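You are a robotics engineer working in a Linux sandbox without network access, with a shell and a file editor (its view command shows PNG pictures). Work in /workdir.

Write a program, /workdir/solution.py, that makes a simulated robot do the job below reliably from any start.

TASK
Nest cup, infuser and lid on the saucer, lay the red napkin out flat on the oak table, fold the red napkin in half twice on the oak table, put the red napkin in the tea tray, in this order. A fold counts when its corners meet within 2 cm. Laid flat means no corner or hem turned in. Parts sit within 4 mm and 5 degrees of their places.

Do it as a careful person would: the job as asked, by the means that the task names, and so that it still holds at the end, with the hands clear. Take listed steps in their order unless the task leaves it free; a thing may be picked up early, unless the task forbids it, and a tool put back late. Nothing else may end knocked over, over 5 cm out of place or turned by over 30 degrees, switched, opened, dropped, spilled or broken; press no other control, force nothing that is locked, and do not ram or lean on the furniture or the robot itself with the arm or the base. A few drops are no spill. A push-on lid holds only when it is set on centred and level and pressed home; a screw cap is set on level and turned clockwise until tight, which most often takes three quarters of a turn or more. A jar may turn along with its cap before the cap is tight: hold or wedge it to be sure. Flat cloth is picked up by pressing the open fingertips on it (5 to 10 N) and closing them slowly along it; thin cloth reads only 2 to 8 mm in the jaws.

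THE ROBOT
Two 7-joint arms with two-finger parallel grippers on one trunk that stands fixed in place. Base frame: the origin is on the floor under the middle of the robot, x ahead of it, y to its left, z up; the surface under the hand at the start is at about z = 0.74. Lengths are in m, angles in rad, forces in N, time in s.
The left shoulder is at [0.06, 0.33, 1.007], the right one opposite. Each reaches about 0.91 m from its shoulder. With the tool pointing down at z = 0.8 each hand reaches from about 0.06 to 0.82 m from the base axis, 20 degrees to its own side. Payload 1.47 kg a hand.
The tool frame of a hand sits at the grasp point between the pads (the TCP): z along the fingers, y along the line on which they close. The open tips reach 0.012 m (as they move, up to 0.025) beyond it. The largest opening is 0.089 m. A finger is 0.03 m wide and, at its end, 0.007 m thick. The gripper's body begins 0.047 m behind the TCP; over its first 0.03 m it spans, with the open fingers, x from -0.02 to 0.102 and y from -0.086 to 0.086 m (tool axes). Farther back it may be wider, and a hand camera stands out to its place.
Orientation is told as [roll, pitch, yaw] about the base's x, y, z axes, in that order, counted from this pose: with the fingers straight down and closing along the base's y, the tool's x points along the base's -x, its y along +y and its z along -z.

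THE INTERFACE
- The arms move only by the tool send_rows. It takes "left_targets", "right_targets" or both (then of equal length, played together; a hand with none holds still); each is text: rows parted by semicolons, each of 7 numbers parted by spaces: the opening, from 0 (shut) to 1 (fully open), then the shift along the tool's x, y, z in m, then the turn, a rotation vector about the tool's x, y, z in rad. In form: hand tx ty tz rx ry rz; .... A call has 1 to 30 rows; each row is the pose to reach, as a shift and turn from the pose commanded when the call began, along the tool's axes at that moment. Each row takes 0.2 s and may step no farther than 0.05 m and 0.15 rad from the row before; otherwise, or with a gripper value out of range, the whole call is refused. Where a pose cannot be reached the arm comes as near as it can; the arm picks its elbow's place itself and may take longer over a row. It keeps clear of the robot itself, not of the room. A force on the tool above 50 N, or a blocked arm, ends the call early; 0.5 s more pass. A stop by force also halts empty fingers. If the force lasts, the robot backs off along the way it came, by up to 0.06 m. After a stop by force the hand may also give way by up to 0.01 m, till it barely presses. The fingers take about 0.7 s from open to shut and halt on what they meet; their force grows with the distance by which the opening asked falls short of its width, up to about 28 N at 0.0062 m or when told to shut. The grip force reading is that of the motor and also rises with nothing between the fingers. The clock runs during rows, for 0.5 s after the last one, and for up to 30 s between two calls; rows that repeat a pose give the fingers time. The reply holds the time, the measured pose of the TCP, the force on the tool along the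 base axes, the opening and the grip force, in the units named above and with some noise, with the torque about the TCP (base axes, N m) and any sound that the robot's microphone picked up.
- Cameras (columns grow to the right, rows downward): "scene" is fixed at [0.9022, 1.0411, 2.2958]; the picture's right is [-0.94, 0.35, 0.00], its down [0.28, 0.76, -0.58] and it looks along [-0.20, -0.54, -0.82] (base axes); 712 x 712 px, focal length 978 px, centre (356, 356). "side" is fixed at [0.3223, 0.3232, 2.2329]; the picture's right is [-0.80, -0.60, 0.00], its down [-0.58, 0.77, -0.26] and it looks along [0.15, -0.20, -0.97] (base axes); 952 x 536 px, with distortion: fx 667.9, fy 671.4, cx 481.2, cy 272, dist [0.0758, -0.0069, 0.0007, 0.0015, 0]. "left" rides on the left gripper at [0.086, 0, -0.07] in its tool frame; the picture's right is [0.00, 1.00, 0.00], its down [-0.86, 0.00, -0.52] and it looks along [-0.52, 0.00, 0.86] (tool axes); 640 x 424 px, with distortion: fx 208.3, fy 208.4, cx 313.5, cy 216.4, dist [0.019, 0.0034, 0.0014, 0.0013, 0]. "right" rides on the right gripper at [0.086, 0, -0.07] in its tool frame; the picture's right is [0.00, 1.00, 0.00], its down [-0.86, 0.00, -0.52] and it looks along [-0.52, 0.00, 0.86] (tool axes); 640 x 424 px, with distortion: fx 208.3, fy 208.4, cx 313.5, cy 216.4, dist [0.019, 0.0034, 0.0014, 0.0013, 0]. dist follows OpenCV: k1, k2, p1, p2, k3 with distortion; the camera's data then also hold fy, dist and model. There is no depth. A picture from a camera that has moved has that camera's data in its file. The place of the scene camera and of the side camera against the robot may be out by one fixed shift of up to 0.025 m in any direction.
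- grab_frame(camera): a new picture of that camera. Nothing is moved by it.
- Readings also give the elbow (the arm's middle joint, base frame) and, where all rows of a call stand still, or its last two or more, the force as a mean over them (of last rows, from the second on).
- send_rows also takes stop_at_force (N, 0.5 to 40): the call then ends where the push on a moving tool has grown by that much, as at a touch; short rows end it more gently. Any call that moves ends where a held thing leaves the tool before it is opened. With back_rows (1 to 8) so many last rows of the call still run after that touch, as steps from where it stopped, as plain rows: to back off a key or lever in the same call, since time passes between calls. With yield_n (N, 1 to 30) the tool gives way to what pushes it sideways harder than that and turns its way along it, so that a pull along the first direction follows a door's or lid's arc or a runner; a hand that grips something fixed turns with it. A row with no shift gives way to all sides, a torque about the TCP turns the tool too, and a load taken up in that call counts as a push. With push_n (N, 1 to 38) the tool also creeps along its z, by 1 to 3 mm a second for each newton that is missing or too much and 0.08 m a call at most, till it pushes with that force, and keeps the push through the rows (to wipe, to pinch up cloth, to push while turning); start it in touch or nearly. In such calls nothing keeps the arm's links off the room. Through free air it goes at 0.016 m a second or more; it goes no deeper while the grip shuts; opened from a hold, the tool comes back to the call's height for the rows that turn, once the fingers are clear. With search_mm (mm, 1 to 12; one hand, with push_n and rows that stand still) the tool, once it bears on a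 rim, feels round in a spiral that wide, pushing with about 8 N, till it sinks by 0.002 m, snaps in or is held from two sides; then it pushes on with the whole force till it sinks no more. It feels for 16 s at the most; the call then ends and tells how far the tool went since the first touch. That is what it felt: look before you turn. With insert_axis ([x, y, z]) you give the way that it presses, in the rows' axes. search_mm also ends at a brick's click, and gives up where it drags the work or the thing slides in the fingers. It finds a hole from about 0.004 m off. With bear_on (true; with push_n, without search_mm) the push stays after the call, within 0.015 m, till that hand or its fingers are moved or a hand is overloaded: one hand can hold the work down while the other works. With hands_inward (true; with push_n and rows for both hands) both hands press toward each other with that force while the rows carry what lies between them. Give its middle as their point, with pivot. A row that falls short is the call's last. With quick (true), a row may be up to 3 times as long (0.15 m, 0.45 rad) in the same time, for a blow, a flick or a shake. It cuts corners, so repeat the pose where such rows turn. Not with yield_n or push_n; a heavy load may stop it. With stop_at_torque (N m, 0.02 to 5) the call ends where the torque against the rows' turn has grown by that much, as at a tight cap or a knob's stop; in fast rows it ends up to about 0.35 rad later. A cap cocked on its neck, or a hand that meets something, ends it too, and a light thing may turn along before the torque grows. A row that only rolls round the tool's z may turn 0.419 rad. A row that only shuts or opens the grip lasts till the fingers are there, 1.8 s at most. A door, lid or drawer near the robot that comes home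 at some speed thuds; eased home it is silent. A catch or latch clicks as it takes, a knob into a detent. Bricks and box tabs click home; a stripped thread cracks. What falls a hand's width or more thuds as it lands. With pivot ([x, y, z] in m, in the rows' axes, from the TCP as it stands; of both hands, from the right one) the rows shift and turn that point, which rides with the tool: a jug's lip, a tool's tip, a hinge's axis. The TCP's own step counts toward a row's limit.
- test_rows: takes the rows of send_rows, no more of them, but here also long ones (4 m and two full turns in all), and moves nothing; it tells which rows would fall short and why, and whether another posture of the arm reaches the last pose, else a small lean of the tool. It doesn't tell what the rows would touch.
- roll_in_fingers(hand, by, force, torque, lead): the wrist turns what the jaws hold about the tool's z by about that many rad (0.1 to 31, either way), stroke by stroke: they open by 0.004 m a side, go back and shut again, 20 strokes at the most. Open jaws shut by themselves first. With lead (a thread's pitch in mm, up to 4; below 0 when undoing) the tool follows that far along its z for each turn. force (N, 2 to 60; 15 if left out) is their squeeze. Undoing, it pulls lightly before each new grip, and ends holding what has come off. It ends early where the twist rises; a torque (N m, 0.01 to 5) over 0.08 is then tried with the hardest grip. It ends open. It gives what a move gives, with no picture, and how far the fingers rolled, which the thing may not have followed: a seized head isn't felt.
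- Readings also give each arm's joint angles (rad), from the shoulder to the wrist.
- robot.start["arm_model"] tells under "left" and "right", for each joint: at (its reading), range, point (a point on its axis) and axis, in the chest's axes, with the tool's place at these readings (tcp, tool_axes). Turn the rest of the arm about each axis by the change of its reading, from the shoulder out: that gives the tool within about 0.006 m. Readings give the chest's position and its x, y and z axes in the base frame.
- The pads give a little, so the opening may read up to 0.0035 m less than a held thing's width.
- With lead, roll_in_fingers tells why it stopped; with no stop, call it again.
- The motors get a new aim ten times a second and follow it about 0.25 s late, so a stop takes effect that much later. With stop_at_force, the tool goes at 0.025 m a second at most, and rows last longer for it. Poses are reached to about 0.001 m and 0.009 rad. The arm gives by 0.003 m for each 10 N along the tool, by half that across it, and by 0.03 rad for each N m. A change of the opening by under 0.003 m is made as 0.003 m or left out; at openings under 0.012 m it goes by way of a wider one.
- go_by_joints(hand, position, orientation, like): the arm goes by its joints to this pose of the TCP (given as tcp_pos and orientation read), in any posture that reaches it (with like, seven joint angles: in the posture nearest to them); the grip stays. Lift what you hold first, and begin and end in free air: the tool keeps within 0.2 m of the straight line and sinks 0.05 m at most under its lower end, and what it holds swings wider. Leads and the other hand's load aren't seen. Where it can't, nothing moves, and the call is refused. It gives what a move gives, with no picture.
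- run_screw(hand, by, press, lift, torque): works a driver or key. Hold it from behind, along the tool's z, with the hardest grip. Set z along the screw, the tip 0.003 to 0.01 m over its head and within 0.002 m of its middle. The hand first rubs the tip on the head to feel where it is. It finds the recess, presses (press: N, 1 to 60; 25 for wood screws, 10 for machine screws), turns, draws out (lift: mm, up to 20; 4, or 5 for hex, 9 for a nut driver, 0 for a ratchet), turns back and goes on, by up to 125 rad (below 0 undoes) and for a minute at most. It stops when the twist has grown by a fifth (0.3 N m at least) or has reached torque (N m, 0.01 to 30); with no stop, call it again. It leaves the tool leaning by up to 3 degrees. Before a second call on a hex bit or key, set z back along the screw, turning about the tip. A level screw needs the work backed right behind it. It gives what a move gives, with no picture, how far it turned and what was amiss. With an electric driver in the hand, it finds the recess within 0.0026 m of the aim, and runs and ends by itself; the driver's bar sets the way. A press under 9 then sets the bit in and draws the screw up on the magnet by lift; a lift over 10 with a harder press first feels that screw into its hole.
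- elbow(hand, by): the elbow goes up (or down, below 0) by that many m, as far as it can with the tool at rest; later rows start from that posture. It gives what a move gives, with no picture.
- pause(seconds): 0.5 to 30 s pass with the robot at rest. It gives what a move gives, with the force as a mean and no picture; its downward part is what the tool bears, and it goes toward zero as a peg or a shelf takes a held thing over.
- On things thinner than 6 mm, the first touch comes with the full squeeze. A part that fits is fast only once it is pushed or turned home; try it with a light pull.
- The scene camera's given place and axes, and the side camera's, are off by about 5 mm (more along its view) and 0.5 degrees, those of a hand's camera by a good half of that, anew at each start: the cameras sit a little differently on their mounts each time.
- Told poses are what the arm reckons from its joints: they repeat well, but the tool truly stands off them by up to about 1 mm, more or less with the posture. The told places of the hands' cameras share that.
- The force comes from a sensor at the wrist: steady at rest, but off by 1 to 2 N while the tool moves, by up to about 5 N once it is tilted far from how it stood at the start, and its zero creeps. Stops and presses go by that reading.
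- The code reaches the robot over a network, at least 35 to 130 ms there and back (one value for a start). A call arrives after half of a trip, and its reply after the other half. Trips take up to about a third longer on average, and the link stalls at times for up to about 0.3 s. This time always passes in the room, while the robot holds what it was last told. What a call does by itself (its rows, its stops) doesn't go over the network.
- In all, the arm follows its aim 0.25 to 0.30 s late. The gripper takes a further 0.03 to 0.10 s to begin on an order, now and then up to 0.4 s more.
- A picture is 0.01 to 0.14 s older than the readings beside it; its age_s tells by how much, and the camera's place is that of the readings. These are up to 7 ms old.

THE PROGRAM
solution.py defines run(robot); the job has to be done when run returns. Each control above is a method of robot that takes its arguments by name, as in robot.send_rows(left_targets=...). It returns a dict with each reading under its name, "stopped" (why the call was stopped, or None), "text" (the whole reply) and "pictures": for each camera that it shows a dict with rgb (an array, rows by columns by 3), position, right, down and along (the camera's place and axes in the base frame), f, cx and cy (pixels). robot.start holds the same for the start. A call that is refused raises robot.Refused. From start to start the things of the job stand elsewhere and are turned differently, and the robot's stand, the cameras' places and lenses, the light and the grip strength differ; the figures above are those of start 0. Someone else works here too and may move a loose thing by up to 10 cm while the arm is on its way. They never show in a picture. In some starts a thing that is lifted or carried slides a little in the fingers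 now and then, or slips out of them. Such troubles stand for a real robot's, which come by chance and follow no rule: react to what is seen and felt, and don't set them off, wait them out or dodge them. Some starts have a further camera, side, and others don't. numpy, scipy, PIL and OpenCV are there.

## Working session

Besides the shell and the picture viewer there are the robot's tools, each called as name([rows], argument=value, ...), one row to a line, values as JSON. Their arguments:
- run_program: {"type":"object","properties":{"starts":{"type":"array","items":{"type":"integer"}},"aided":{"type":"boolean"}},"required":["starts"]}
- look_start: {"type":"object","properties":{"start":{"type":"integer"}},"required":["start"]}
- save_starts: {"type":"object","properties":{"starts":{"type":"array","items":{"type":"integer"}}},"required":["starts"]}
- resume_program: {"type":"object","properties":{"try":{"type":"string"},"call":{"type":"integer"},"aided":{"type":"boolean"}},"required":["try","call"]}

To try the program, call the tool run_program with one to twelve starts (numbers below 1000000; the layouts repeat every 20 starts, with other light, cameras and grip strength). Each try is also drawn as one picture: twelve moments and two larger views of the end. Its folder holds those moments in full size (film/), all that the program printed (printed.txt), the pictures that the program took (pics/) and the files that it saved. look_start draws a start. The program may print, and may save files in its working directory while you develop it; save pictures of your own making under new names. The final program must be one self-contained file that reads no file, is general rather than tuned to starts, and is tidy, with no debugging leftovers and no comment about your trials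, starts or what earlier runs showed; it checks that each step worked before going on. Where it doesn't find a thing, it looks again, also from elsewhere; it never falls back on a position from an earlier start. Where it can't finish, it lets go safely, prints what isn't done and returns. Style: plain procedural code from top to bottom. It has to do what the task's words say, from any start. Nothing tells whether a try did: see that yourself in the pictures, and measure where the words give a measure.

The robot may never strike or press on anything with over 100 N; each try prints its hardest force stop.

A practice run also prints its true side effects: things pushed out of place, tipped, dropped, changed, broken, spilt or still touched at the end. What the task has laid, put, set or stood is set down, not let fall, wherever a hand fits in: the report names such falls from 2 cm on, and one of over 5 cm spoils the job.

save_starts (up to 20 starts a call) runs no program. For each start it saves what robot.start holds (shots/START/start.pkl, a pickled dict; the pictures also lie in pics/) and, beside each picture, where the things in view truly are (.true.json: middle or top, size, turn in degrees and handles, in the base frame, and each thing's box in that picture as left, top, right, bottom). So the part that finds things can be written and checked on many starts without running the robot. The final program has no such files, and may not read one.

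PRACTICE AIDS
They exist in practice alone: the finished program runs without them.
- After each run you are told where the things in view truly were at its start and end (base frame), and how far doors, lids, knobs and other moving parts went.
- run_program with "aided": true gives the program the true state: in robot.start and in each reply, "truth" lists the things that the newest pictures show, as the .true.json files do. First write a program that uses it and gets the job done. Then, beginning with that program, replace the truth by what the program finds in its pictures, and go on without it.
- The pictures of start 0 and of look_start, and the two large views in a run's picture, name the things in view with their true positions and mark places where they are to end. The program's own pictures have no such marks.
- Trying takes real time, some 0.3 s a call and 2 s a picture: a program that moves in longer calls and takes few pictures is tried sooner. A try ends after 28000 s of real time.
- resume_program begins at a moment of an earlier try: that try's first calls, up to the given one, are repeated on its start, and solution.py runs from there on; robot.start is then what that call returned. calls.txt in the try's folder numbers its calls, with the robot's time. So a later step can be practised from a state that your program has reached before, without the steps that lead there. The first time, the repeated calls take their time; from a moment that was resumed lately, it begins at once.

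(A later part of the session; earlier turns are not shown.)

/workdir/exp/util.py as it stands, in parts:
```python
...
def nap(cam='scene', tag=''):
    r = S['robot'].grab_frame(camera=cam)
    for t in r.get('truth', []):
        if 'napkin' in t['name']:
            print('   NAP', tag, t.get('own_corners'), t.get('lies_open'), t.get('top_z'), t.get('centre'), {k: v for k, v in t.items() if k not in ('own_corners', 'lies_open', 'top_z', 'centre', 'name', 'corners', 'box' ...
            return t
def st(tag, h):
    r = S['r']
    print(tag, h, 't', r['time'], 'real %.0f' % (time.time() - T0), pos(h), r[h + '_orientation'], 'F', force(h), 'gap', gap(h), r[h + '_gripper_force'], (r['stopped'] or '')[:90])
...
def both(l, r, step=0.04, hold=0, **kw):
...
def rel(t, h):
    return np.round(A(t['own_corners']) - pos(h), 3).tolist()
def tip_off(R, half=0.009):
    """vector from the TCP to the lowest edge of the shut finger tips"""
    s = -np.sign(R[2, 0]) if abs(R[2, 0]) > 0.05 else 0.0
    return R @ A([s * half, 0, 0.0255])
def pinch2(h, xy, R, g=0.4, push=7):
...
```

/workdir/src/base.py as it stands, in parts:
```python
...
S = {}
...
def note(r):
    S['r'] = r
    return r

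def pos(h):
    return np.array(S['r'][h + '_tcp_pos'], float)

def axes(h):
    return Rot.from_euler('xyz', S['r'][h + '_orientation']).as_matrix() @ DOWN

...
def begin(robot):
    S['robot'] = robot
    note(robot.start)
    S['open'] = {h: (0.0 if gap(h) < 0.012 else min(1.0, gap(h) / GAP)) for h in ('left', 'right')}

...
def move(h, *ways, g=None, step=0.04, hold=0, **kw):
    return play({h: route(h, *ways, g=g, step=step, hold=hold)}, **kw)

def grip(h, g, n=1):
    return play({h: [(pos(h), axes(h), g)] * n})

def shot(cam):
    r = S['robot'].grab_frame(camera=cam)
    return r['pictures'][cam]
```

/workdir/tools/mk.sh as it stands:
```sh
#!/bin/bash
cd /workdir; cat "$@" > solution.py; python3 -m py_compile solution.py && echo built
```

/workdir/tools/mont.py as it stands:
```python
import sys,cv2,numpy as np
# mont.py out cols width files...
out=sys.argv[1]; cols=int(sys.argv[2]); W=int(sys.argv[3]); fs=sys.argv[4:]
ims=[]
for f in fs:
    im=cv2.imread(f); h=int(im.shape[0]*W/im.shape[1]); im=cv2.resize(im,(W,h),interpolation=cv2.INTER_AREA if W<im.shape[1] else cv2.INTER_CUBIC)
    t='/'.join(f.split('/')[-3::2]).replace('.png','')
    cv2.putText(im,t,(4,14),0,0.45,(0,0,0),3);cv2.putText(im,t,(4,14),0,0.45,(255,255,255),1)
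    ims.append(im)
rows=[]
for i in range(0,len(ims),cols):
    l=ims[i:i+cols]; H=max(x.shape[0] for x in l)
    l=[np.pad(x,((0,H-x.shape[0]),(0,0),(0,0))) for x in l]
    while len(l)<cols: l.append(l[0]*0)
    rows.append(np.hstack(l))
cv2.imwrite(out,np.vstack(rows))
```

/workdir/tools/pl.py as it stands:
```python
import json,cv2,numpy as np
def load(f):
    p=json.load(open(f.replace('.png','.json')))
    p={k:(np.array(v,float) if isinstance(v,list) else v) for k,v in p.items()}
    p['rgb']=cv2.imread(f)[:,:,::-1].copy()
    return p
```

```bash
cd /workdir; cat > tools/kin.py <<'E'
import pickle,numpy as np
from scipy.spatial.transform import Rotation as Rot
from scipy.optimize import least_squares
DOWN=np.diag([-1.,1,-1])
s0=pickle.load(open('/workdir/shots/0/start.pkl','rb'))
def fk(h,q,m=None):
    m=(m or s0['arm_model'])[h]
    R=np.eye(3);t=np.zeros(3);pts=[]
    for i in range(7):
        p=np.array(m['point'][i]);pts.append(R@p+t+[0,0,1.007])
        Ri=Rot.from_rotvec(np.array(m['axis'][i])*(q[i]-m['at'][i])).as_matrix()
        t=t+R@(p-Ri@p);R=R@Ri
    return R@np.array(m['tcp'])+t+[0,0,1.007],R@np.array(m['tool_axes']).T,np.array(pts)
def rot(yaw=0.0, pitch=0.0, roll=0.0): return Rot.from_euler('xyz', [roll, pitch, yaw]).as_matrix() @ DOWN
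def lean(yaw, d, t): return Rot.from_rotvec(np.array([np.sin(d), -np.cos(d), 0]) * t).as_matrix() @ rot(yaw)
def ik(h,p,R,q0,w=0.01):
    def f(q):
        P,Q,_=fk(h,q); return np.r_[(P-p)*3,Rot.from_matrix(R.T@Q).as_rotvec(),w*(q-q0)]
    rg=np.array(s0['arm_model'][h]['range'])
    r=least_squares(f,np.clip(q0,rg[:,0]+.01,rg[:,1]-.01),bounds=(rg[:,0],rg[:,1]))
    return r.x,np.linalg.norm(r.fun[:3])/3
E
cat > /tmp/k.py <<'E'
import sys; sys.path.insert(0,'tools')
from kin import *
from pl import *
np.set_printoptions(precision=3,suppress=True,linewidth=200)
for i in range(20):
    s=pickle.load(open(f'shots/{i}/start.pkl','rb'))
    print(i,s['left_joint angles'],s['left_elbow'],s['right_joint angles'],s['right_elbow'])
for h,sg in (('right',1),('left',-1)):
  for p in [(0.33,0.15,0.77),(0.62,0.1,0.77),(0.35,-0.4,0.8),(0.7,-0.3,0.8),(0.4,-0.1,1.05),(0.5,-0.2,1.27)]:
    p=np.array(p); d=np.arctan2(p[1]+0.33,p[0]-0.06)
    q,e=ik(h,p*[1,sg,1],rot(sg*(d+np.pi)),np.array([d-0.6,0.5,0.7,1.5,-0.4,1.1,0]))
    print(h,p,'%.2f'%d,q,'%.3f'%e,fk(h,q)[2][3])
def ray(p,u,v):
    x=cv2.undistortPoints(np.array([[[u,v]]],float),np.array([[p['f'],0,p['cx']],[0,p.get('fy',p['f']),p['cy']],[0,0,1]]),p.get('dist',np.zeros(5)))[0,0]
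    d=p['right']*x[0]+p['down']*x[1]+p['along']; return p['position'],d/np.linalg.norm(d)
A=np.zeros((3,3));b=np.zeros(3)
for c,uv in (('scene',(190,297)),('side',(107,213))):
    o,d=ray(load(f'start0/pics/000_{c}.png'),*uv); M=np.eye(3)-np.outer(d,d);A+=M;b+=M@o
print('shelf corner',np.linalg.solve(A,b))
E
python3 /tmp/k.py
```

```text
0 [-0.485, 0.407, 0.813, 1.597, -0.305, 1.271, -2.763] [0.2091, 0.366, 1.262] [1.279, -0.756, -0.731, 2.213, -0.476, 1.543, -2.428] [0.0441, -0.5049, 1.2469]
1 [0.492, -0.058, 0.054, 1.906, 0.003, 1.293, -2.595] [0.09, 0.3108, 1.3031] [-1.019, -0.616, 0.84, 2.278, 0.459, 1.332, 2.742] [0.02, -0.1901, 1.2661]
2 [0.571, -0.145, 0.136, 1.958, 0.021, 1.326, -2.44] [0.0641, 0.319, 1.3041] [1.281, -0.801, -0.689, 2.136, -0.473, 1.66, -2.429] [0.04, -0.5142, 1.2398]
3 [1.438, -0.859, -0.756, 2.122, -0.552, 1.696, -2.33] [0.0699, 0.53, 1.2281] [0.623, -0.11, -0.108, 2.009, -0.012, 1.243, -2.621] [0.079, -0.3232, 1.3038]
4 [0.689, -0.206, -0.234, 2.169, -0.051, 1.173, -2.662] [0.06, 0.3458, 1.3038] [1.435, -0.49, -0.819, 1.997, -0.353, 1.499, -2.436] [0.0839, -0.441, 1.2821]
5 [0.578, -0.188, 0.099, 1.916, 0.019, 1.414, -2.47] [0.054, 0.3283, 1.305] [-1.068, -0.391, 0.782, 2.018, 0.274, 1.415, 2.772] [0.0552, -0.2451, 1.292]
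6 [1.063, -0.449, -0.571, 2.03, -0.237, 1.499, -2.587] [0.0421, 0.42, 1.2901] [-0.855, -0.265, 0.157, 1.962, 0.042, 1.443, 2.431] [0.049, -0.3039, 1.3029]
7 [1.604, -0.483, -1.176, 2.079, -0.464, 1.29, -2.532] [0.112, 0.4472, 1.2761] [-0.859, -0.271, 0.159, 2.035, 0.044, 1.375, 2.426] [0.0479, -0.303, 1.3029]
8 [1.431, -0.768, -0.805, 2.162, -0.525, 1.567, -2.351] [0.0732, 0.5109, 1.2431] [0.522, -0.099, -0.007, 2.007, 0.0, 1.234, -2.625] [0.0802, -0.3191, 1.304]
9 [0.471, -0.098, 0.04, 2.044, 0.003, 1.196, -2.632] [0.0801, 0.3169, 1.3041] [1.293, -0.721, -0.73, 2.168, -0.456, 1.555, -2.433] [0.049, -0.497, 1.2531]
10 [0.553, -0.112, -0.047, 2.044, -0.005, 1.21, -2.632] [0.0781, 0.3218, 1.3041] [1.895, -0.702, -1.485, 1.705, -0.698, 1.525, -2.665] [0.1688, -0.489, 1.2337]
11 [0.874, -0.279, -0.204, 2.051, -0.059, 1.363, -2.452] [0.0482, 0.3609, 1.3029] [1.112, -0.545, -0.883, 2.11, -0.417, 1.414, -2.766] [0.0422, -0.4589, 1.2749]
12 [0.489, -0.03, 0.079, 1.852, 0.002, 1.319, -2.574] [0.096, 0.306, 1.3011] [-1.068, -0.353, 0.817, 1.979, 0.26, 1.415, 2.819] [0.0611, -0.2522, 1.294]
13 [0.675, -0.271, -0.255, 2.211, -0.072, 1.196, -2.684] [0.0451, 0.3591, 1.3029] [1.393, -0.588, -0.826, 2.164, -0.426, 1.417, -2.412] [0.075, -0.468, 1.271]
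14 [0.677, -0.274, -0.255, 2.197, -0.073, 1.21, -2.684] [0.045, 0.3591, 1.3032] [1.377, -0.602, -0.801, 2.14, -0.422, 1.457, -2.419] [0.0709, -0.4711, 1.2691]
15 [0.644, -0.19, 0.04, 1.953, 0.009, 1.377, -2.459] [0.0562, 0.3311, 1.3051] [1.269, -0.808, -0.688, 2.159, -0.48, 1.653, -2.433] [0.037, -0.516, 1.2389]
16 [0.599, -0.517, -0.283, 2.176, -0.138, 1.466, -2.775] [-0.0151, 0.3991, 1.287] [1.454, -0.342, -0.873, 2.044, -0.267, 1.332, -2.466] [0.092, -0.401, 1.2941]
17 [0.693, -0.246, -0.237, 1.993, -0.058, 1.386, -2.669] [0.0512, 0.353, 1.3039] [1.372, -0.635, -0.757, 2.047, -0.422, 1.581, -2.424] [0.0669, -0.4767, 1.2662]
18 [0.778, -0.159, -0.281, 2.066, -0.047, 1.229, -2.625] [0.0718, 0.338, 1.3042] [1.41, -0.557, -0.831, 2.129, -0.407, 1.422, -2.416] [0.0789, -0.4589, 1.274]
19 [0.749, -0.288, -0.103, 1.988, -0.03, 1.436, -2.487] [0.0391, 0.3562, 1.3028] [1.422, -0.513, -0.81, 2.018, -0.365, 1.499, -2.435] [0.081, -0.4467, 1.2799]
right [0.33 0.15 0.77] 1.06 [ 0.534  0.635  0.576  1.886 -0.485  0.764  0.321] 0.000 [ 0.226 -0.199  1.217]
right [0.62 0.1  0.77] 0.65 [ 0.433  1.17   0.495  0.869 -0.489  1.195  0.179] 0.000 [ 0.311 -0.187  1.079]
right [ 0.35 -0.4   0.8 ] -0.24 [-2.163  0.77   1.787  2.764 -1.035  0.912  0.742] 0.000 [-0.007 -0.521  1.225]
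right [ 0.7 -0.3  0.8] 0.05 [-0.343  0.848  0.551  1.407 -0.478  1.021  0.26 ] 0.000 [ 0.304 -0.388  1.167]
right [ 0.4  -0.1   1.05] 0.59 [ 0.063 -0.265  0.468  2.046  0.122  1.335 -0.107] 0.000 [ 0.027 -0.308  1.302]
right [ 0.5  -0.2   1.27] 0.29 [-0.173  0.315  0.752  0.773 -0.251  2.12   0.133] 0.000 [ 0.192 -0.317  1.274]
left [0.33 0.15 0.77] 1.06 [ 0.534  0.635  0.576  1.885 -0.486  0.764  0.321] 0.000 [0.226 0.199 1.217]
left [0.62 0.1  0.77] 0.65 [ 0.433  1.17   0.495  0.869 -0.489  1.195  0.179] 0.000 [0.311 0.186 1.079]
left [ 0.35 -0.4   0.8 ] -0.24 [-2.163  0.77   1.786  2.763 -1.035  0.912  0.741] 0.000 [-0.007  0.521  1.225]
left [ 0.7 -0.3  0.8] 0.05 [-0.343  0.848  0.55   1.407 -0.478  1.021  0.26 ] 0.000 [0.304 0.388 1.167]
left [ 0.4  -0.1   1.05] 0.59 [ 0.062 -0.264  0.468  2.045  0.121  1.335 -0.107] 0.000 [0.027 0.308 1.302]
left [ 0.5  -0.2   1.27] 0.29 [-0.173  0.316  0.752  0.773 -0.251  2.12   0.133] 0.000 [0.192 0.317 1.274]
shelf corner [0.838 0.369 1.482]
```

```bash
cd /workdir; cat >> exp/util.py <<'E'
def wrap(a): return (a + np.pi) % (2 * np.pi) - np.pi
def jump(h, p, R):
    sg = 1 if h == 'right' else -1
    w = np.asarray(p) - 0.247 * R[:, 2]
    d = np.arctan2(sg * w[1] + 0.33, w[0] - 0.06)
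    z = R[:, 2]; ax = np.cross(z, [0, 0, -1.0]); n = np.linalg.norm(ax)
    U = Rot.from_rotvec(ax / max(n, 1e-9) * np.arctan2(n, -z[2])).as_matrix() @ R
    yaw = np.arctan2(-U[1, 0], -U[0, 0])
    like = [d, 0.3, 0, 1.7, 0, 1.2, wrap(d + np.pi - sg * yaw)]
    t0 = S['r']['time']
    r = note(S['robot'].go_by_joints(hand=h, position=[float(v) for v in p], orientation=[float(v) for v in Rot.from_matrix(R @ DOWN).as_euler('xyz')], like=[float(v) for v in like]))
    print('jump', h, 'took %.1f' % (r['time'] - t0), r[h + '_joint angles'], r[h + '_elbow'], pos(h) - p, r['stopped'])
    return r
_play = play
def play(paths, **kw):
    r = _play(paths, **kw)
    for k in r:
        if 'out of reach' in k or 'short' in k: print('!!', k, r[k])
    return r
E
cat > exp/e8.py <<'E'
def run(robot):
    begin(robot)
    h = 'right'
    xy = A([0.331, 0.153]) + 0.02 * A([1, 1]) / 2 ** .5
    R = lean(-2.356, 0.785, 0.6)
    jump(h, A([0.31, 0.05, 0.88]), R)
    pinch2(h, xy, R)
    move(h, pos(h) + [0, 0, 0.03], step=0.01)
    st('up', h); print(rel(nap(h), h))
    Rr1 = lean(-1.57, 1.4, 0.5); Rr2 = lean(-0.785, 0.9, 0.3)
    both([pos('left') + [-0.02, 0.01, 0.15], (A([0.58, 0.33, 1.13]), rot(3.1)), (A([0.30, 0.44, 1.13]), rot(3.93))], 
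         [pos('right') + [0.02, 0, 0.15], (A([0.42, 0.11, 1.12]), Rr1), (A([0.30, 0.16, 1.12]), Rr2)], step=0.025, hold=4)
    st('up', 'left'); st('up', 'right'); nap(); print(S['r']['text'])
    Pr = A([0.68, 0.16, 0.745]) - tip_off(Rr2)
    both([A([0.34, 0.44, 1.07]), A([0.60, 0.44, 0.81]), A([0.68, 0.44, 0.77])], [A([0.34, 0.16, 1.06]), A([0.595, 0.16, 0.81]), Pr], step=0.025)
    st('laid', 'right'); st('laid', 'left'); nap(); shot('right'); shot('left')
    play({h: [(pos(h), axes(h), a) for a in (0.1, 0.2, 0.3, 0.4, 0.5)] for h in ('left', 'right')})
    nap(); shot('right'); shot('left')
    both([pos('left') + [0.01, 0.01, 0.07]], [pos('right') + [0.0, 0, 0.07]])
    jump('right', A([0.45, -0.15, 1.0]), rot(np.pi))
    jump('left', A([0.58, 0.30, 1.02]), rot(np.pi))
    grip('left', 1.0)
    nap('left')
E
tools/mk.sh src/base.py exp/util.py exp/e8.py;
```

```text
built
```

resume_program(try="008_start0", call=62, aided=true)

```text
start 0: the program ran to its end; ended at 129 s after 23 calls; force stops 0; side effects: none; picture: runs/013_start0/film.png
truly, at the start (base frame, m): green cup middle [0.584, -0.339, 0.783], turned -108.0 degrees; steel infuser middle [0.48, -0.305, 0.777], turned -108.0 degrees; green lid middle [0.563, -0.227, 0.761], turned -108.0 degrees; red napkin middle [0.708, 0.429, 0.758], its own corners [[0.748, 0.464, 0.741], [0.803, 0.397, 0.744], [0.682, 0.284, 0.741], [0.596, 0.501, 0.741]], 32% lying open; oak table top [0.674, -0.085, 0.74], turned 90.0 degrees; tea tray top [0.538, -0.303, 0.746], turned 72.0 degrees; tea tray middle [0.538, -0.303, 0.751], turned 72.0 degrees; saucer middle [0.49, -0.453, 0.752], turned -108.0 degrees
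truly, at the end (base frame, m): green cup middle [0.584, -0.339, 0.783], turned -108.0 degrees; steel infuser middle [0.48, -0.305, 0.777], turned -108.0 degrees; green lid middle [0.563, -0.227, 0.761], turned -108.0 degrees; red napkin middle [0.541, 0.293, 0.741], its own corners [[0.697, 0.462, 0.752], [0.71, 0.137, 0.741], [0.393, 0.121, 0.741], [0.385, 0.437, 0.741]], 95% lying open; oak table top [0.674, -0.085, 0.74], turned 90.0 degrees; tea tray top [0.538, -0.303, 0.746], turned 72.0 degrees; tea tray middle [0.538, -0.303, 0.751], turned 72.0 degrees; saucer middle [0.49, -0.453, 0.752], turned -108.0 degrees
.3 
up right t 102.0 real 43 [0.3423 0.1643 0.795 ] [-0.002, 0.601, -2.361] F [1.2 1.1 1.2] gap 0.0021 28.4 
   NAP  [[0.651, 0.158, 0.778], [0.343, 0.15, 0.762], [0.357, 0.448, 0.741], [0.629, 0.461, 0.741]] 0.79 0.779 [0.49, 0.31, 0.749] {}
[[0.309, -0.006, -0.017], [0.001, -0.014, -0.033], [0.015, 0.284, -0.054], [0.287, 0.297, -0.054]]
up left t 110.2 real 78 [0.3005 0.4407 1.1305] [0.0, -0.005, -2.354] F [ 0.1  0.1 -0.3] gap 0.0021 22.6 
up right t 110.2 real 78 [0.3006 0.1593 1.1192] [0.299, 0.037, -0.782] F [0.2 0.5 0.8] gap 0.0021 28.2 
   NAP  [[0.315, 0.456, 1.117], [0.325, 0.145, 1.098], [0.319, 0.163, 0.79], [0.279, 0.467, 0.826]] 0.15 1.117 [0.292, 0.311, 0.959] {}
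time: 110.2
left_tcp_pos: [0.3005, 0.4407, 1.1305]
left_orientation: [0.0, -0.005, -2.354]
left_wrist_force: [0.1, 0.1, -0.3]
left_mean force: [0.18, 0.11, -0.19]
left_ft_torque: [-0.03, 0.01, -0.02]
left_finger_gap: 0.0021
left_gripper_force: 22.6
left_joint angles: [-1.461, -0.892, 0.529, 2.124, 0.415, 1.819, -0.216]
left_elbow: [0.064, 0.1289, 1.226]
right_tcp_pos: [0.3006, 0.1593, 1.1192]
right_orientation: [0.299, 0.037, -0.782]
right_wrist_force: [0.2, 0.5, 0.8]
right_mean force: [0.31, 0.57, 0.85]
right_ft_torque: [-0.1, 0.05, -0.03]
right_finger_gap: 0.0021
right_gripper_force: 28.2
right_joint angles: [0.843, -0.003, 0.297, 1.703, -0.073, 1.15, -1.194]
right_elbow: [0.0808, -0.2829, 1.3]
left joints allow a turn about the tool's z of: [5.061, -0.524]
right joints allow a turn about the tool's z of: [4.189, -1.745]
chest position: [-0.0, -0.0001, 1.0069]
chest axes: [[1.0, 0.0, 0.0], [0.0, 1.0, 0.0], [0.0, 0.0, 1.0]]
laid right t 115.5 real 101 [0.6766 0.154  0.7722] [0.3, 0.031, -0.78] F [-0.1  1.2  2.6] gap 0.0021 27.7 
laid left t 115.5 real 101 [0.6807 0.4417 0.7714] [0.002, -0.005, -2.354] F [-0.1 -0.6 -0.2] gap 0.0021 22.6 
   NAP  [[0.695, 0.457, 0.758], [0.701, 0.139, 0.75], [0.391, 0.122, 0.741], [0.384, 0.438, 0.741]] 0.92 0.76 [0.539, 0.293, 0.742] {}
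   NAP  [[0.697, 0.462, 0.752], [0.709, 0.137, 0.741], [0.393, 0.121, 0.741], [0.385, 0.437, 0.741]] 0.95 0.752 [0.541, 0.293, 0.741] {}
jump right took 3.3 [0.44, -0.155, -0.009, 2.115, 0.0, 1.178, 0.428] [0.066, -0.3279, 1.3051] [ 0.0001 -0.0006 -0.0003] None
jump left took 3.8 [-0.108, 0.148, 0.178, 1.71, -0.024, 1.285, 0.075] [0.1549, 0.331, 1.289] [ 0.0003 -0.0001  0.0003] None
   NAP  [[0.697, 0.462, 0.752], [0.71, 0.137, 0.741], [0.393, 0.121, 0.741], [0.385, 0.437, 0.741]] 0.95 0.752 [0.541, 0.293, 0.741] {}
```

```bash
cd /workdir; D=$(ls -d runs/* | tail -1); grep -e jump -e '!!' -e joint $D/printed.txt; python3 tools/mont.py view/m.png 4 450 $(ls $D/pics/*t.png | tail -5) $(ls $D/pics/*scene.png | tail -3) ; tail -1 $D/calls.txt
```

```text
jump right took 2.3 [1.185, -0.098, -0.326, 2.609, -1.234, 0.073, 1.274] [0.0829, -0.317, 1.303] [-0.0001  0.0004 -0.0001] None
left_joint angles: [-1.461, -0.892, 0.529, 2.124, 0.415, 1.819, -0.216]
right_joint angles: [0.843, -0.003, 0.297, 1.703, -0.073, 1.15, -1.194]
left joints allow a turn about the tool's z of: [5.061, -0.524]
right joints allow a turn about the tool's z of: [4.189, -1.745]
jump right took 3.3 [0.44, -0.155, -0.009, 2.115, 0.0, 1.178, 0.428] [0.066, -0.3279, 1.3051] [ 0.0001 -0.0006 -0.0003] None
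jump left took 3.8 [-0.108, 0.148, 0.178, 1.71, -0.024, 1.285, 0.075] [0.1549, 0.331, 1.289] [ 0.0003 -0.0001  0.0003] None
85 129.3 s grab_frame
```

View /workdir/view/m.png

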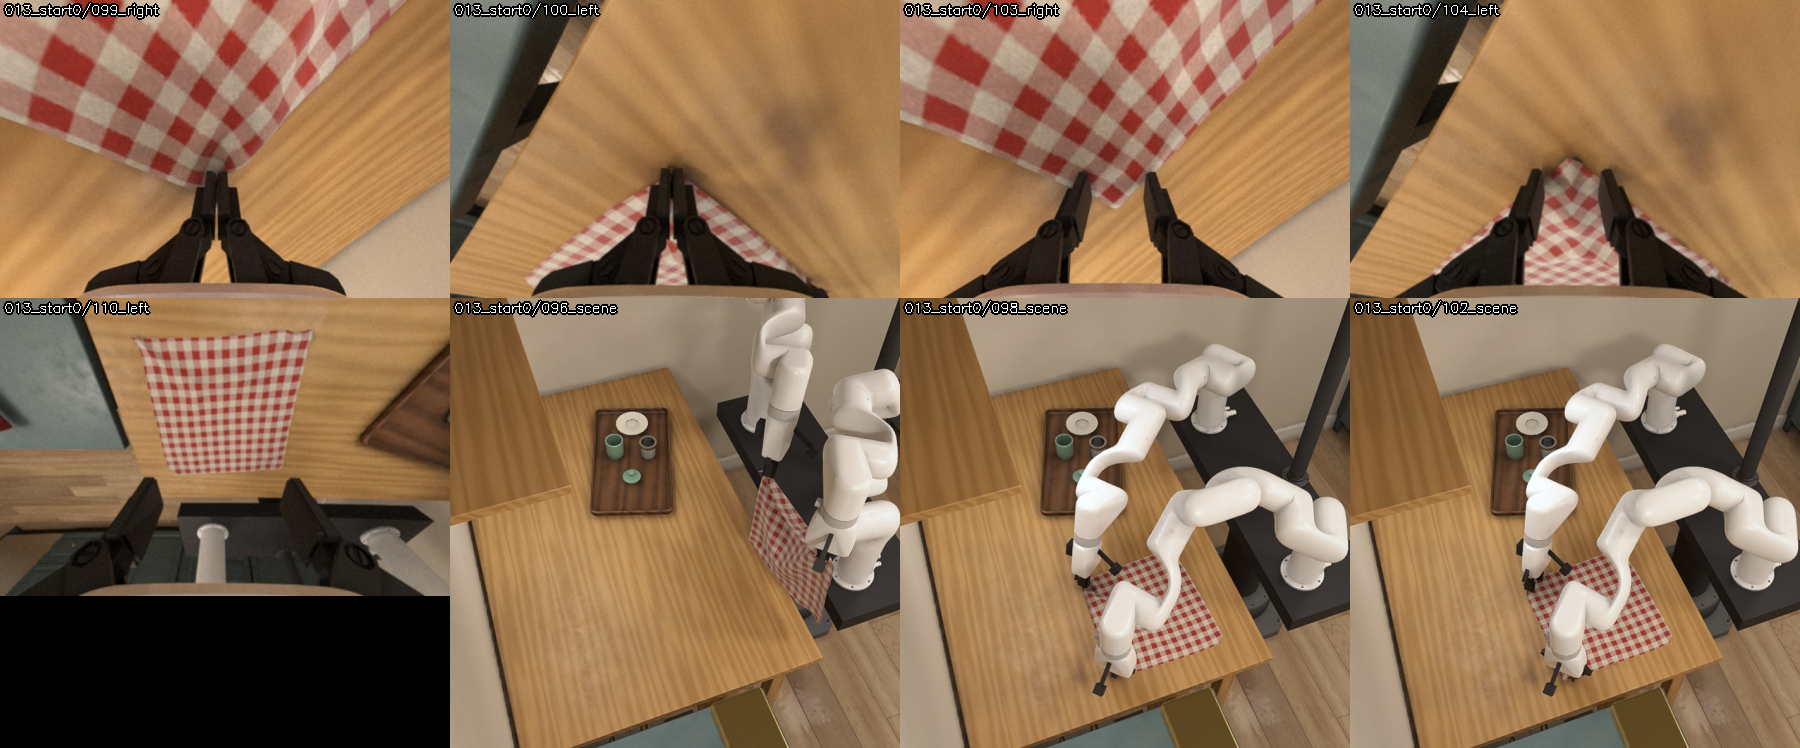

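```bash
cd /workdir; ls; cat src/base.py; cat src/cam.py; cat exp/util.py; cat exp/e8.py; cat tools/*.sh; ls runs
```

```text
__pycache__
exp
pics
runs
shots
solution.py
src
start0
tools
view
import time
import numpy as np
import cv2
from scipy.spatial.transform import Rotation as Rot

DOWN = np.diag([-1.0, 1.0, -1.0])
GAP = 0.089
S = {}

def rot(yaw=0.0, pitch=0.0, roll=0.0):
    """Tool axes: fingers down, leaned by roll and pitch, then turned by yaw."""
    return Rot.from_euler('xyz', [roll, pitch, yaw]).as_matrix() @ DOWN

def note(r):
    S['r'] = r
    return r

def pos(h):
    return np.array(S['r'][h + '_tcp_pos'], float)

def axes(h):
    return Rot.from_euler('xyz', S['r'][h + '_orientation']).as_matrix() @ DOWN

def gap(h):
    return S['r'][h + '_finger_gap']

def force(h):
    return np.array(S['r'][h + '_wrist_force'], float)

def begin(robot):
    S['robot'] = robot
    note(robot.start)
    S['open'] = {h: (0.0 if gap(h) < 0.012 else min(1.0, gap(h) / GAP)) for h in ('left', 'right')}

def rows_text(h, poses):
    p0, R0 = pos(h), axes(h)
    out = []
    for p, R, g in poses:
        t = R0.T @ (np.asarray(p) - p0)
        w = Rot.from_matrix(R0.T @ R).as_rotvec()
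        out.append(' '.join('%.5f' % v for v in [g, *t, *w]))
    return '; '.join(out)

def play(paths, **kw):
    n = max(len(v) for v in paths.values())
    paths = {h: v + [v[-1]] * (n - len(v)) for h, v in paths.items()}
    for i in range(0, n, 30):
        args = {h + '_targets': rows_text(h, v[i:i + 30]) for h, v in paths.items()}
        r = note(S['robot'].send_rows(**args, **kw))
        for h, v in paths.items():
            S['open'][h] = v[i:i + 30][-1][2]
        if r['stopped']:
            break
    return r

def line(p0, R0, p1, R1, g, step=0.04, turn=0.13, n=None):
    w = Rot.from_matrix(R0.T @ R1).as_rotvec()
    p0, p1 = np.asarray(p0, float), np.asarray(p1, float)
    if n is None:
        n = int(max(1, np.ceil(np.linalg.norm(p1 - p0) / step), np.ceil(np.linalg.norm(w) / turn)))
    return [(p0 + (p1 - p0) * k / n, R0 @ Rot.from_rotvec(w * k / n).as_matrix(), g) for k in range(1, n + 1)]

def route(h, *ways, g=None, step=0.04, hold=0):
    p, R = pos(h), axes(h)
    g = S['open'][h] if g is None else g
    out = []
    for w in ways:
        p1, R1 = (w if isinstance(w, tuple) else (w, R))
        out += line(p, R, p1, R1, g, step)
        p, R = np.asarray(p1, float), R1
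    return out + [out[-1]] * hold

def move(h, *ways, g=None, step=0.04, hold=0, **kw):
    return play({h: route(h, *ways, g=g, step=step, hold=hold)}, **kw)

def grip(h, g, n=1):
    return play({h: [(pos(h), axes(h), g)] * n})

def shot(cam):
    r = S['robot'].grab_frame(camera=cam)
    return r['pictures'][cam]

def project(pic, pts):
    """Pixels of points given in the base frame, and their depth."""
    d = np.asarray(pts, float) - pic['position']
    z = d @ pic['along']
    zs = np.maximum(z, 1e-3)
    x, y = d @ pic['right'] / zs, d @ pic['down'] / zs
    k1, k2, p1, p2, k3 = pic.get('dist', np.zeros(5))
    r2 = np.minimum(x * x + y * y, 9.0)
    k = 1 + r2 * (k1 + r2 * (k2 + r2 * k3))
    u = (x * k + 2 * p1 * x * y + p2 * (r2 + 2 * x * x)) * pic['f'] + pic['cx']
    v = (y * k + p1 * (r2 + 2 * y * y) + 2 * p2 * x * y) * pic.get('fy', pic['f']) + pic['cy']
    return np.stack([u, v], -1), z

def topview(pic, x0, y0, nx, ny, res, z):
    X, Y = np.meshgrid(x0 + res * np.arange(nx), y0 + res * np.arange(ny), indexing='ij')
    uv, d = project(pic, np.stack([X, Y, np.full_like(X, z)], -1))
    uv = uv.astype(np.float32)
    uv[d < 0.01] = -10
    return cv2.remap(pic['rgb'], uv[..., 0], uv[..., 1], cv2.INTER_LINEAR)
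T0 = time.time()
np.set_printoptions(precision=4, suppress=True, linewidth=200)
def nap(cam='scene', tag=''):
    r = S['robot'].grab_frame(camera=cam)
    for t in r.get('truth', []):
        if 'napkin' in t['name']:
            print('   NAP', tag, t.get('own_corners'), t.get('lies_open'), t.get('top_z'), t.get('centre'), {k: v for k, v in t.items() if k not in ('own_corners', 'lies_open', 'top_z', 'centre', 'name', 'corners', 'box')})
            return t
def st(tag, h):
    r = S['r']
    print(tag, h, 't', r['time'], 'real %.0f' % (time.time() - T0), pos(h), r[h + '_orientation'], 'F', force(h), 'gap', gap(h), r[h + '_gripper_force'], (r['stopped'] or '')[:90])
def frame(z, y):
    z = np.array(z, float); z /= np.linalg.norm(z)
    y = np.array(y, float); y -= z * (y @ z); y /= np.linalg.norm(y)
    return np.column_stack([np.cross(y, z), y, z])
def both(l, r, step=0.04, hold=0, **kw):
    ways = {'left': l, 'right': r}
    out = {h: [] for h in ways}
    cur = {h: (pos(h), axes(h)) for h in ways}
    for i in range(len(l)):
        tg = {h: (w[i] if isinstance(w[i], tuple) else (w[i], cur[h][1])) for h, w in ways.items()}
        n = max(len(line(*cur[h], *tg[h], 0, step)) for h in ways)
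        for h in ways:
            out[h] += line(*cur[h], *tg[h], S['open'][h], n=n)
            cur[h] = (np.array(tg[h][0], float), tg[h][1])
    for h in ways: out[h] += [out[h][-1]] * hold
    return play(out, **kw)
def pinch(h, xy, R, g=0.45, push=7):
    move(h, (np.array([xy[0], xy[1], 0.80]), R), g=g)
    move(h, np.array([xy[0], xy[1], 0.775]))
    move(h, np.array([xy[0], xy[1], 0.75]), step=0.004, stop_at_force=3)
    st('touch', h)
    p, R = pos(h), axes(h)
    play({h: [(p, R, g)] * 3 + [(p, R, a) for a in np.linspace(g, 0, 10)[1:]] + [(p, R, 0)] * 1}, push_n=push)
    st('pinched', h)
A = np.array
def yaw_for(h, ang):
    """yaw equal to ang modulo pi inside the hand's range"""
    lo = -0.15 if h == 'left' else -np.pi + 0.15
    return (ang - lo) % np.pi + lo
def turn_to(h, p, yaw, **kw):
    cur = S['r'][h + '_orientation'][2]
    if h == 'left' and cur < -1: cur += 2 * np.pi
    if h == 'right' and cur > 1: cur -= 2 * np.pi
    p0 = pos(h)
    move(h, ((p0 + p) / 2, rot((cur + yaw) / 2)), (p, rot(yaw)), **kw)
def lean(yaw, d, t):
    """tool turned by yaw, its fingers then leaned by t toward the direction d (angle)"""
    return Rot.from_rotvec(A([np.sin(d), -np.cos(d), 0]) * t).as_matrix() @ rot(yaw)
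def rel(t, h):
    return np.round(A(t['own_corners']) - pos(h), 3).tolist()
def tip_off(R, half=0.009):
    """vector from the TCP to the lowest edge of the shut finger tips"""
    s = -np.sign(R[2, 0]) if abs(R[2, 0]) > 0.05 else 0.0
    return R @ A([s * half, 0, 0.0255])
def pinch2(h, xy, R, g=0.4, push=7):
    P = A([xy[0], xy[1], 0.74]) - tip_off(R)
    move(h, (P + [0, 0, 0.04], R), g=g)
    move(h, P + [0, 0, 0.010])
    move(h, P - [0, 0, 0.012], step=0.004, stop_at_force=3)
    st('touch (exp z %.4f)' % P[2], h)
    p, R = pos(h), axes(h)
    play({h: [(p, R, g)] * 3 + [(p, R, a) for a in np.linspace(g, 0, 10)[1:]] + [(p, R, 0)] * 1}, push_n=push)
    st('pinched', h)
def wrap(a): return (a + np.pi) % (2 * np.pi) - np.pi
def jump(h, p, R):
    sg = 1 if h == 'right' else -1
    w = np.asarray(p) - 0.247 * R[:, 2]
    d = np.arctan2(sg * w[1] + 0.33, w[0] - 0.06)
    z = R[:, 2]; ax = np.cross(z, [0, 0, -1.0]); n = np.linalg.norm(ax)
    U = Rot.from_rotvec(ax / max(n, 1e-9) * np.arctan2(n, -z[2])).as_matrix() @ R
    yaw = np.arctan2(-U[1, 0], -U[0, 0])
    like = [d, 0.3, 0, 1.7, 0, 1.2, wrap(d + np.pi - sg * yaw)]
    t0 = S['r']['time']
    r = note(S['robot'].go_by_joints(hand=h, position=[float(v) for v in p], orientation=[float(v) for v in Rot.from_matrix(R @ DOWN).as_euler('xyz')], like=[float(v) for v in like]))
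    print('jump', h, 'took %.1f' % (r['time'] - t0), r[h + '_joint angles'], r[h + '_elbow'], pos(h) - p, r['stopped'])
    return r
_play = play
def play(paths, **kw):
    r = _play(paths, **kw)
    for k in r:
        if 'out of reach' in k or 'short' in k: print('!!', k, r[k])
    return r
def run(robot):
    begin(robot)
    h = 'right'
    xy = A([0.331, 0.153]) + 0.02 * A([1, 1]) / 2 ** .5
    R = lean(-2.356, 0.785, 0.6)
    jump(h, A([0.31, 0.05, 0.88]), R)
    pinch2(h, xy, R)
    move(h, pos(h) + [0, 0, 0.03], step=0.01)
    st('up', h); print(rel(nap(h), h))
    Rr1 = lean(-1.57, 1.4, 0.5); Rr2 = lean(-0.785, 0.9, 0.3)
    both([pos('left') + [-0.02, 0.01, 0.15], (A([0.58, 0.33, 1.13]), rot(3.1)), (A([0.30, 0.44, 1.13]), rot(3.93))], 
         [pos('right') + [0.02, 0, 0.15], (A([0.42, 0.11, 1.12]), Rr1), (A([0.30, 0.16, 1.12]), Rr2)], step=0.025, hold=4)
    st('up', 'left'); st('up', 'right'); nap(); print(S['r']['text'])
    Pr = A([0.68, 0.16, 0.745]) - tip_off(Rr2)
    both([A([0.34, 0.44, 1.07]), A([0.60, 0.44, 0.81]), A([0.68, 0.44, 0.77])], [A([0.34, 0.16, 1.06]), A([0.595, 0.16, 0.81]), Pr], step=0.025)
    st('laid', 'right'); st('laid', 'left'); nap(); shot('right'); shot('left')
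    play({h: [(pos(h), axes(h), a) for a in (0.1, 0.2, 0.3, 0.4, 0.5)] for h in ('left', 'right')})
    nap(); shot('right'); shot('left')
    both([pos('left') + [0.01, 0.01, 0.07]], [pos('right') + [0.0, 0, 0.07]])
    jump('right', A([0.45, -0.15, 1.0]), rot(np.pi))
    jump('left', A([0.58, 0.30, 1.02]), rot(np.pi))
    grip('left', 1.0)
    nap('left')
#!/bin/bash
# montage of the newest run's pictures
cd /workdir; D=$(ls -d runs/* | tail -1); python3 tools/mont.py view/m.png ${1:-4} ${2:-450} $(ls $D/pics/*.png | grep -v /000_ | tail -n ${3:-16}); tail -1 $D/calls.txt; date
#!/bin/bash
cd /workdir; cat "$@" > solution.py; python3 -m py_compile solution.py && echo built
002_start0
003_start0
004_start0
005_start0
006_start0
007_start0
008_start0
009_start0
010_start0
011_start0
012_start0
013_start0
```

```bash
cd /workdir; cat tools/mont.py tools/top.py tools/pl.py tools/kin.py; cat shots/0/pics/000_scene.true.json; cat runs/013_start0/calls.txt | tail -30
```

```text
import sys,cv2,numpy as np
# mont.py out cols width files...
out=sys.argv[1]; cols=int(sys.argv[2]); W=int(sys.argv[3]); fs=sys.argv[4:]
ims=[]
for f in fs:
    im=cv2.imread(f); h=int(im.shape[0]*W/im.shape[1]); im=cv2.resize(im,(W,h),interpolation=cv2.INTER_AREA if W<im.shape[1] else cv2.INTER_CUBIC)
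    t='/'.join(f.split('/')[-3::2]).replace('.png','')
    cv2.putText(im,t,(4,14),0,0.45,(0,0,0),3);cv2.putText(im,t,(4,14),0,0.45,(255,255,255),1)
    ims.append(im)
rows=[]
for i in range(0,len(ims),cols):
    l=ims[i:i+cols]; H=max(x.shape[0] for x in l)
    l=[np.pad(x,((0,H-x.shape[0]),(0,0),(0,0))) for x in l]
    while len(l)<cols: l.append(l[0]*0)
    rows.append(np.hstack(l))
cv2.imwrite(out,np.vstack(rows))
import sys; sys.path.insert(0,'/workdir/tools')
from pl import *
exec(open('/workdir/src/cam.py').read())
# top.py cols size files : top views x .2-.8 (down), y 0-.6 (right)
cols=int(sys.argv[1]); W=int(sys.argv[2]); ims=[]
for f in sys.argv[3:]:
    t=topview(load(f),0.2,0.0,W,W,0.6/W,0.741)[:,:,::-1].copy()
    for k in range(1,6):
        cv2.line(t,(k*W//6,0),(k*W//6,6),(255,255,255),1);cv2.line(t,(0,k*W//6),(6,k*W//6),(255,255,255),1)
    cv2.putText(t,'/'.join(f.split('/')[-3::2]),(8,20),0,0.45,(255,255,255),1)
    ims.append(t)
while len(ims)%cols: ims.append(ims[0]*0)
cv2.imwrite('/workdir/view/m.png',np.vstack([np.hstack(ims[i:i+cols]) for i in range(0,len(ims),cols)]))
import json,cv2,numpy as np
def load(f):
    p=json.load(open(f.replace('.png','.json')))
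    p={k:(np.array(v,float) if isinstance(v,list) else v) for k,v in p.items()}
    p['rgb']=cv2.imread(f)[:,:,::-1].copy()
    return p
import pickle,numpy as np
from scipy.spatial.transform import Rotation as Rot
from scipy.optimize import least_squares
DOWN=np.diag([-1.,1,-1])
s0=pickle.load(open('/workdir/shots/0/start.pkl','rb'))
def fk(h,q,m=None):
    m=(m or s0['arm_model'])[h]
    R=np.eye(3);t=np.zeros(3);pts=[]
    for i in range(7):
        p=np.array(m['point'][i]);pts.append(R@p+t+[0,0,1.007])
        Ri=Rot.from_rotvec(np.array(m['axis'][i])*(q[i]-m['at'][i])).as_matrix()
        t=t+R@(p-Ri@p);R=R@Ri
    return R@np.array(m['tcp'])+t+[0,0,1.007],R@np.array(m['tool_axes']).T,np.array(pts)
def rot(yaw=0.0, pitch=0.0, roll=0.0): return Rot.from_euler('xyz', [roll, pitch, yaw]).as_matrix() @ DOWN
def lean(yaw, d, t): return Rot.from_rotvec(np.array([np.sin(d), -np.cos(d), 0]) * t).as_matrix() @ rot(yaw)
def ik(h,p,R,q0,w=0.01):
    def f(q):
        P,Q,_=fk(h,q); return np.r_[(P-p)*3,Rot.from_matrix(R.T@Q).as_rotvec(),w*(q-q0)]
    rg=np.array(s0['arm_model'][h]['range'])
    r=least_squares(f,np.clip(q0,rg[:,0]+.01,rg[:,1]-.01),bounds=(rg[:,0],rg[:,1]))
    return r.x,np.linalg.norm(r.fun[:3])/3
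{"time_s": 0.0, "things": [{"name": "green cup", "centre": [0.584, -0.339, 0.783], "size": [0.057, 0.057, 0.075], "yaw": -108.0, "tilt": 0, "foot_top_z": [0.746, 0.821], "box": [245, 215, 275, 256]}, {"name": "steel infuser", "centre": [0.48, -0.305, 0.777], "size": [0.057, 0.057, 0.063], "yaw": -108.0, "tilt": 0, "foot_top_z": [0.746, 0.809], "box": [299, 217, 327, 255]}, {"name": "green lid", "centre": [0.563, -0.227, 0.761], "size": [0.058, 0.058, 0.031], "yaw": -108.0, "tilt": 0, "foot_top_z": [0.746, 0.777], "box": [273, 271, 302, 294]}, {"name": "red napkin", "centre": [0.708, 0.429, 0.758], "corners": [[0.563, 0.443, 0.745], [0.682, 0.284, 0.741], [0.813, 0.451, 0.752], [0.737, 0.511, 0.741]], "top_z": 0.795, "own_corners": [[0.748, 0.464, 0.741], [0.803, 0.397, 0.744], [0.682, 0.284, 0.741], [0.596, 0.501, 0.741]], "lies_open": 0.32, "box": [264, 515, 409, 645]}, {"name": "oak table", "top": [0.674, -0.085, 0.74], "size": [1.24, 0.81], "yaw": 90.0}, {"name": "tea tray", "top": [0.538, -0.303, 0.746], "size": [0.446, 0.246], "yaw": 72.0}, {"name": "tea tray", "centre": [0.538, -0.303, 0.751], "size": [0.46, 0.26, 0.022], "yaw": 72.0, "tilt": 0, "foot_top_z": [0.74, 0.762], "box": [221, 173, 351, 345]}, {"name": "saucer", "centre": [0.49, -0.453, 0.752], "size": [0.11, 0.11, 0.012], "yaw": -108.0, "tilt": 0, "foot_top_z": [0.746, 0.758], "box": [263, 180, 313, 217]}]}56 76.8 s send_rows
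57 77.8 s send_rows
58 79.4 s send_rows
59 84.0 s send_rows
60 84.2 s grab_frame
61 85.6 s send_rows
62 85.7 s grab_frame
63 88.0 s go_by_joints
64 89.5 s send_rows
65 90.5 s send_rows
66 91.9 s send_rows
67 100.4 s send_rows
68 102.0 s send_rows
69 102.1 s grab_frame
70 108.8 s send_rows
71 110.2 s send_rows
72 110.4 s grab_frame
73 115.5 s send_rows
74 115.6 s grab_frame
75 115.8 s grab_frame
76 115.9 s grab_frame
77 119.4 s send_rows
78 119.5 s grab_frame
79 119.6 s grab_frame
80 119.7 s grab_frame
81 120.8 s send_rows
82 124.1 s go_by_joints
83 127.9 s go_by_joints
84 129.2 s send_rows
85 129.3 s grab_frame
```

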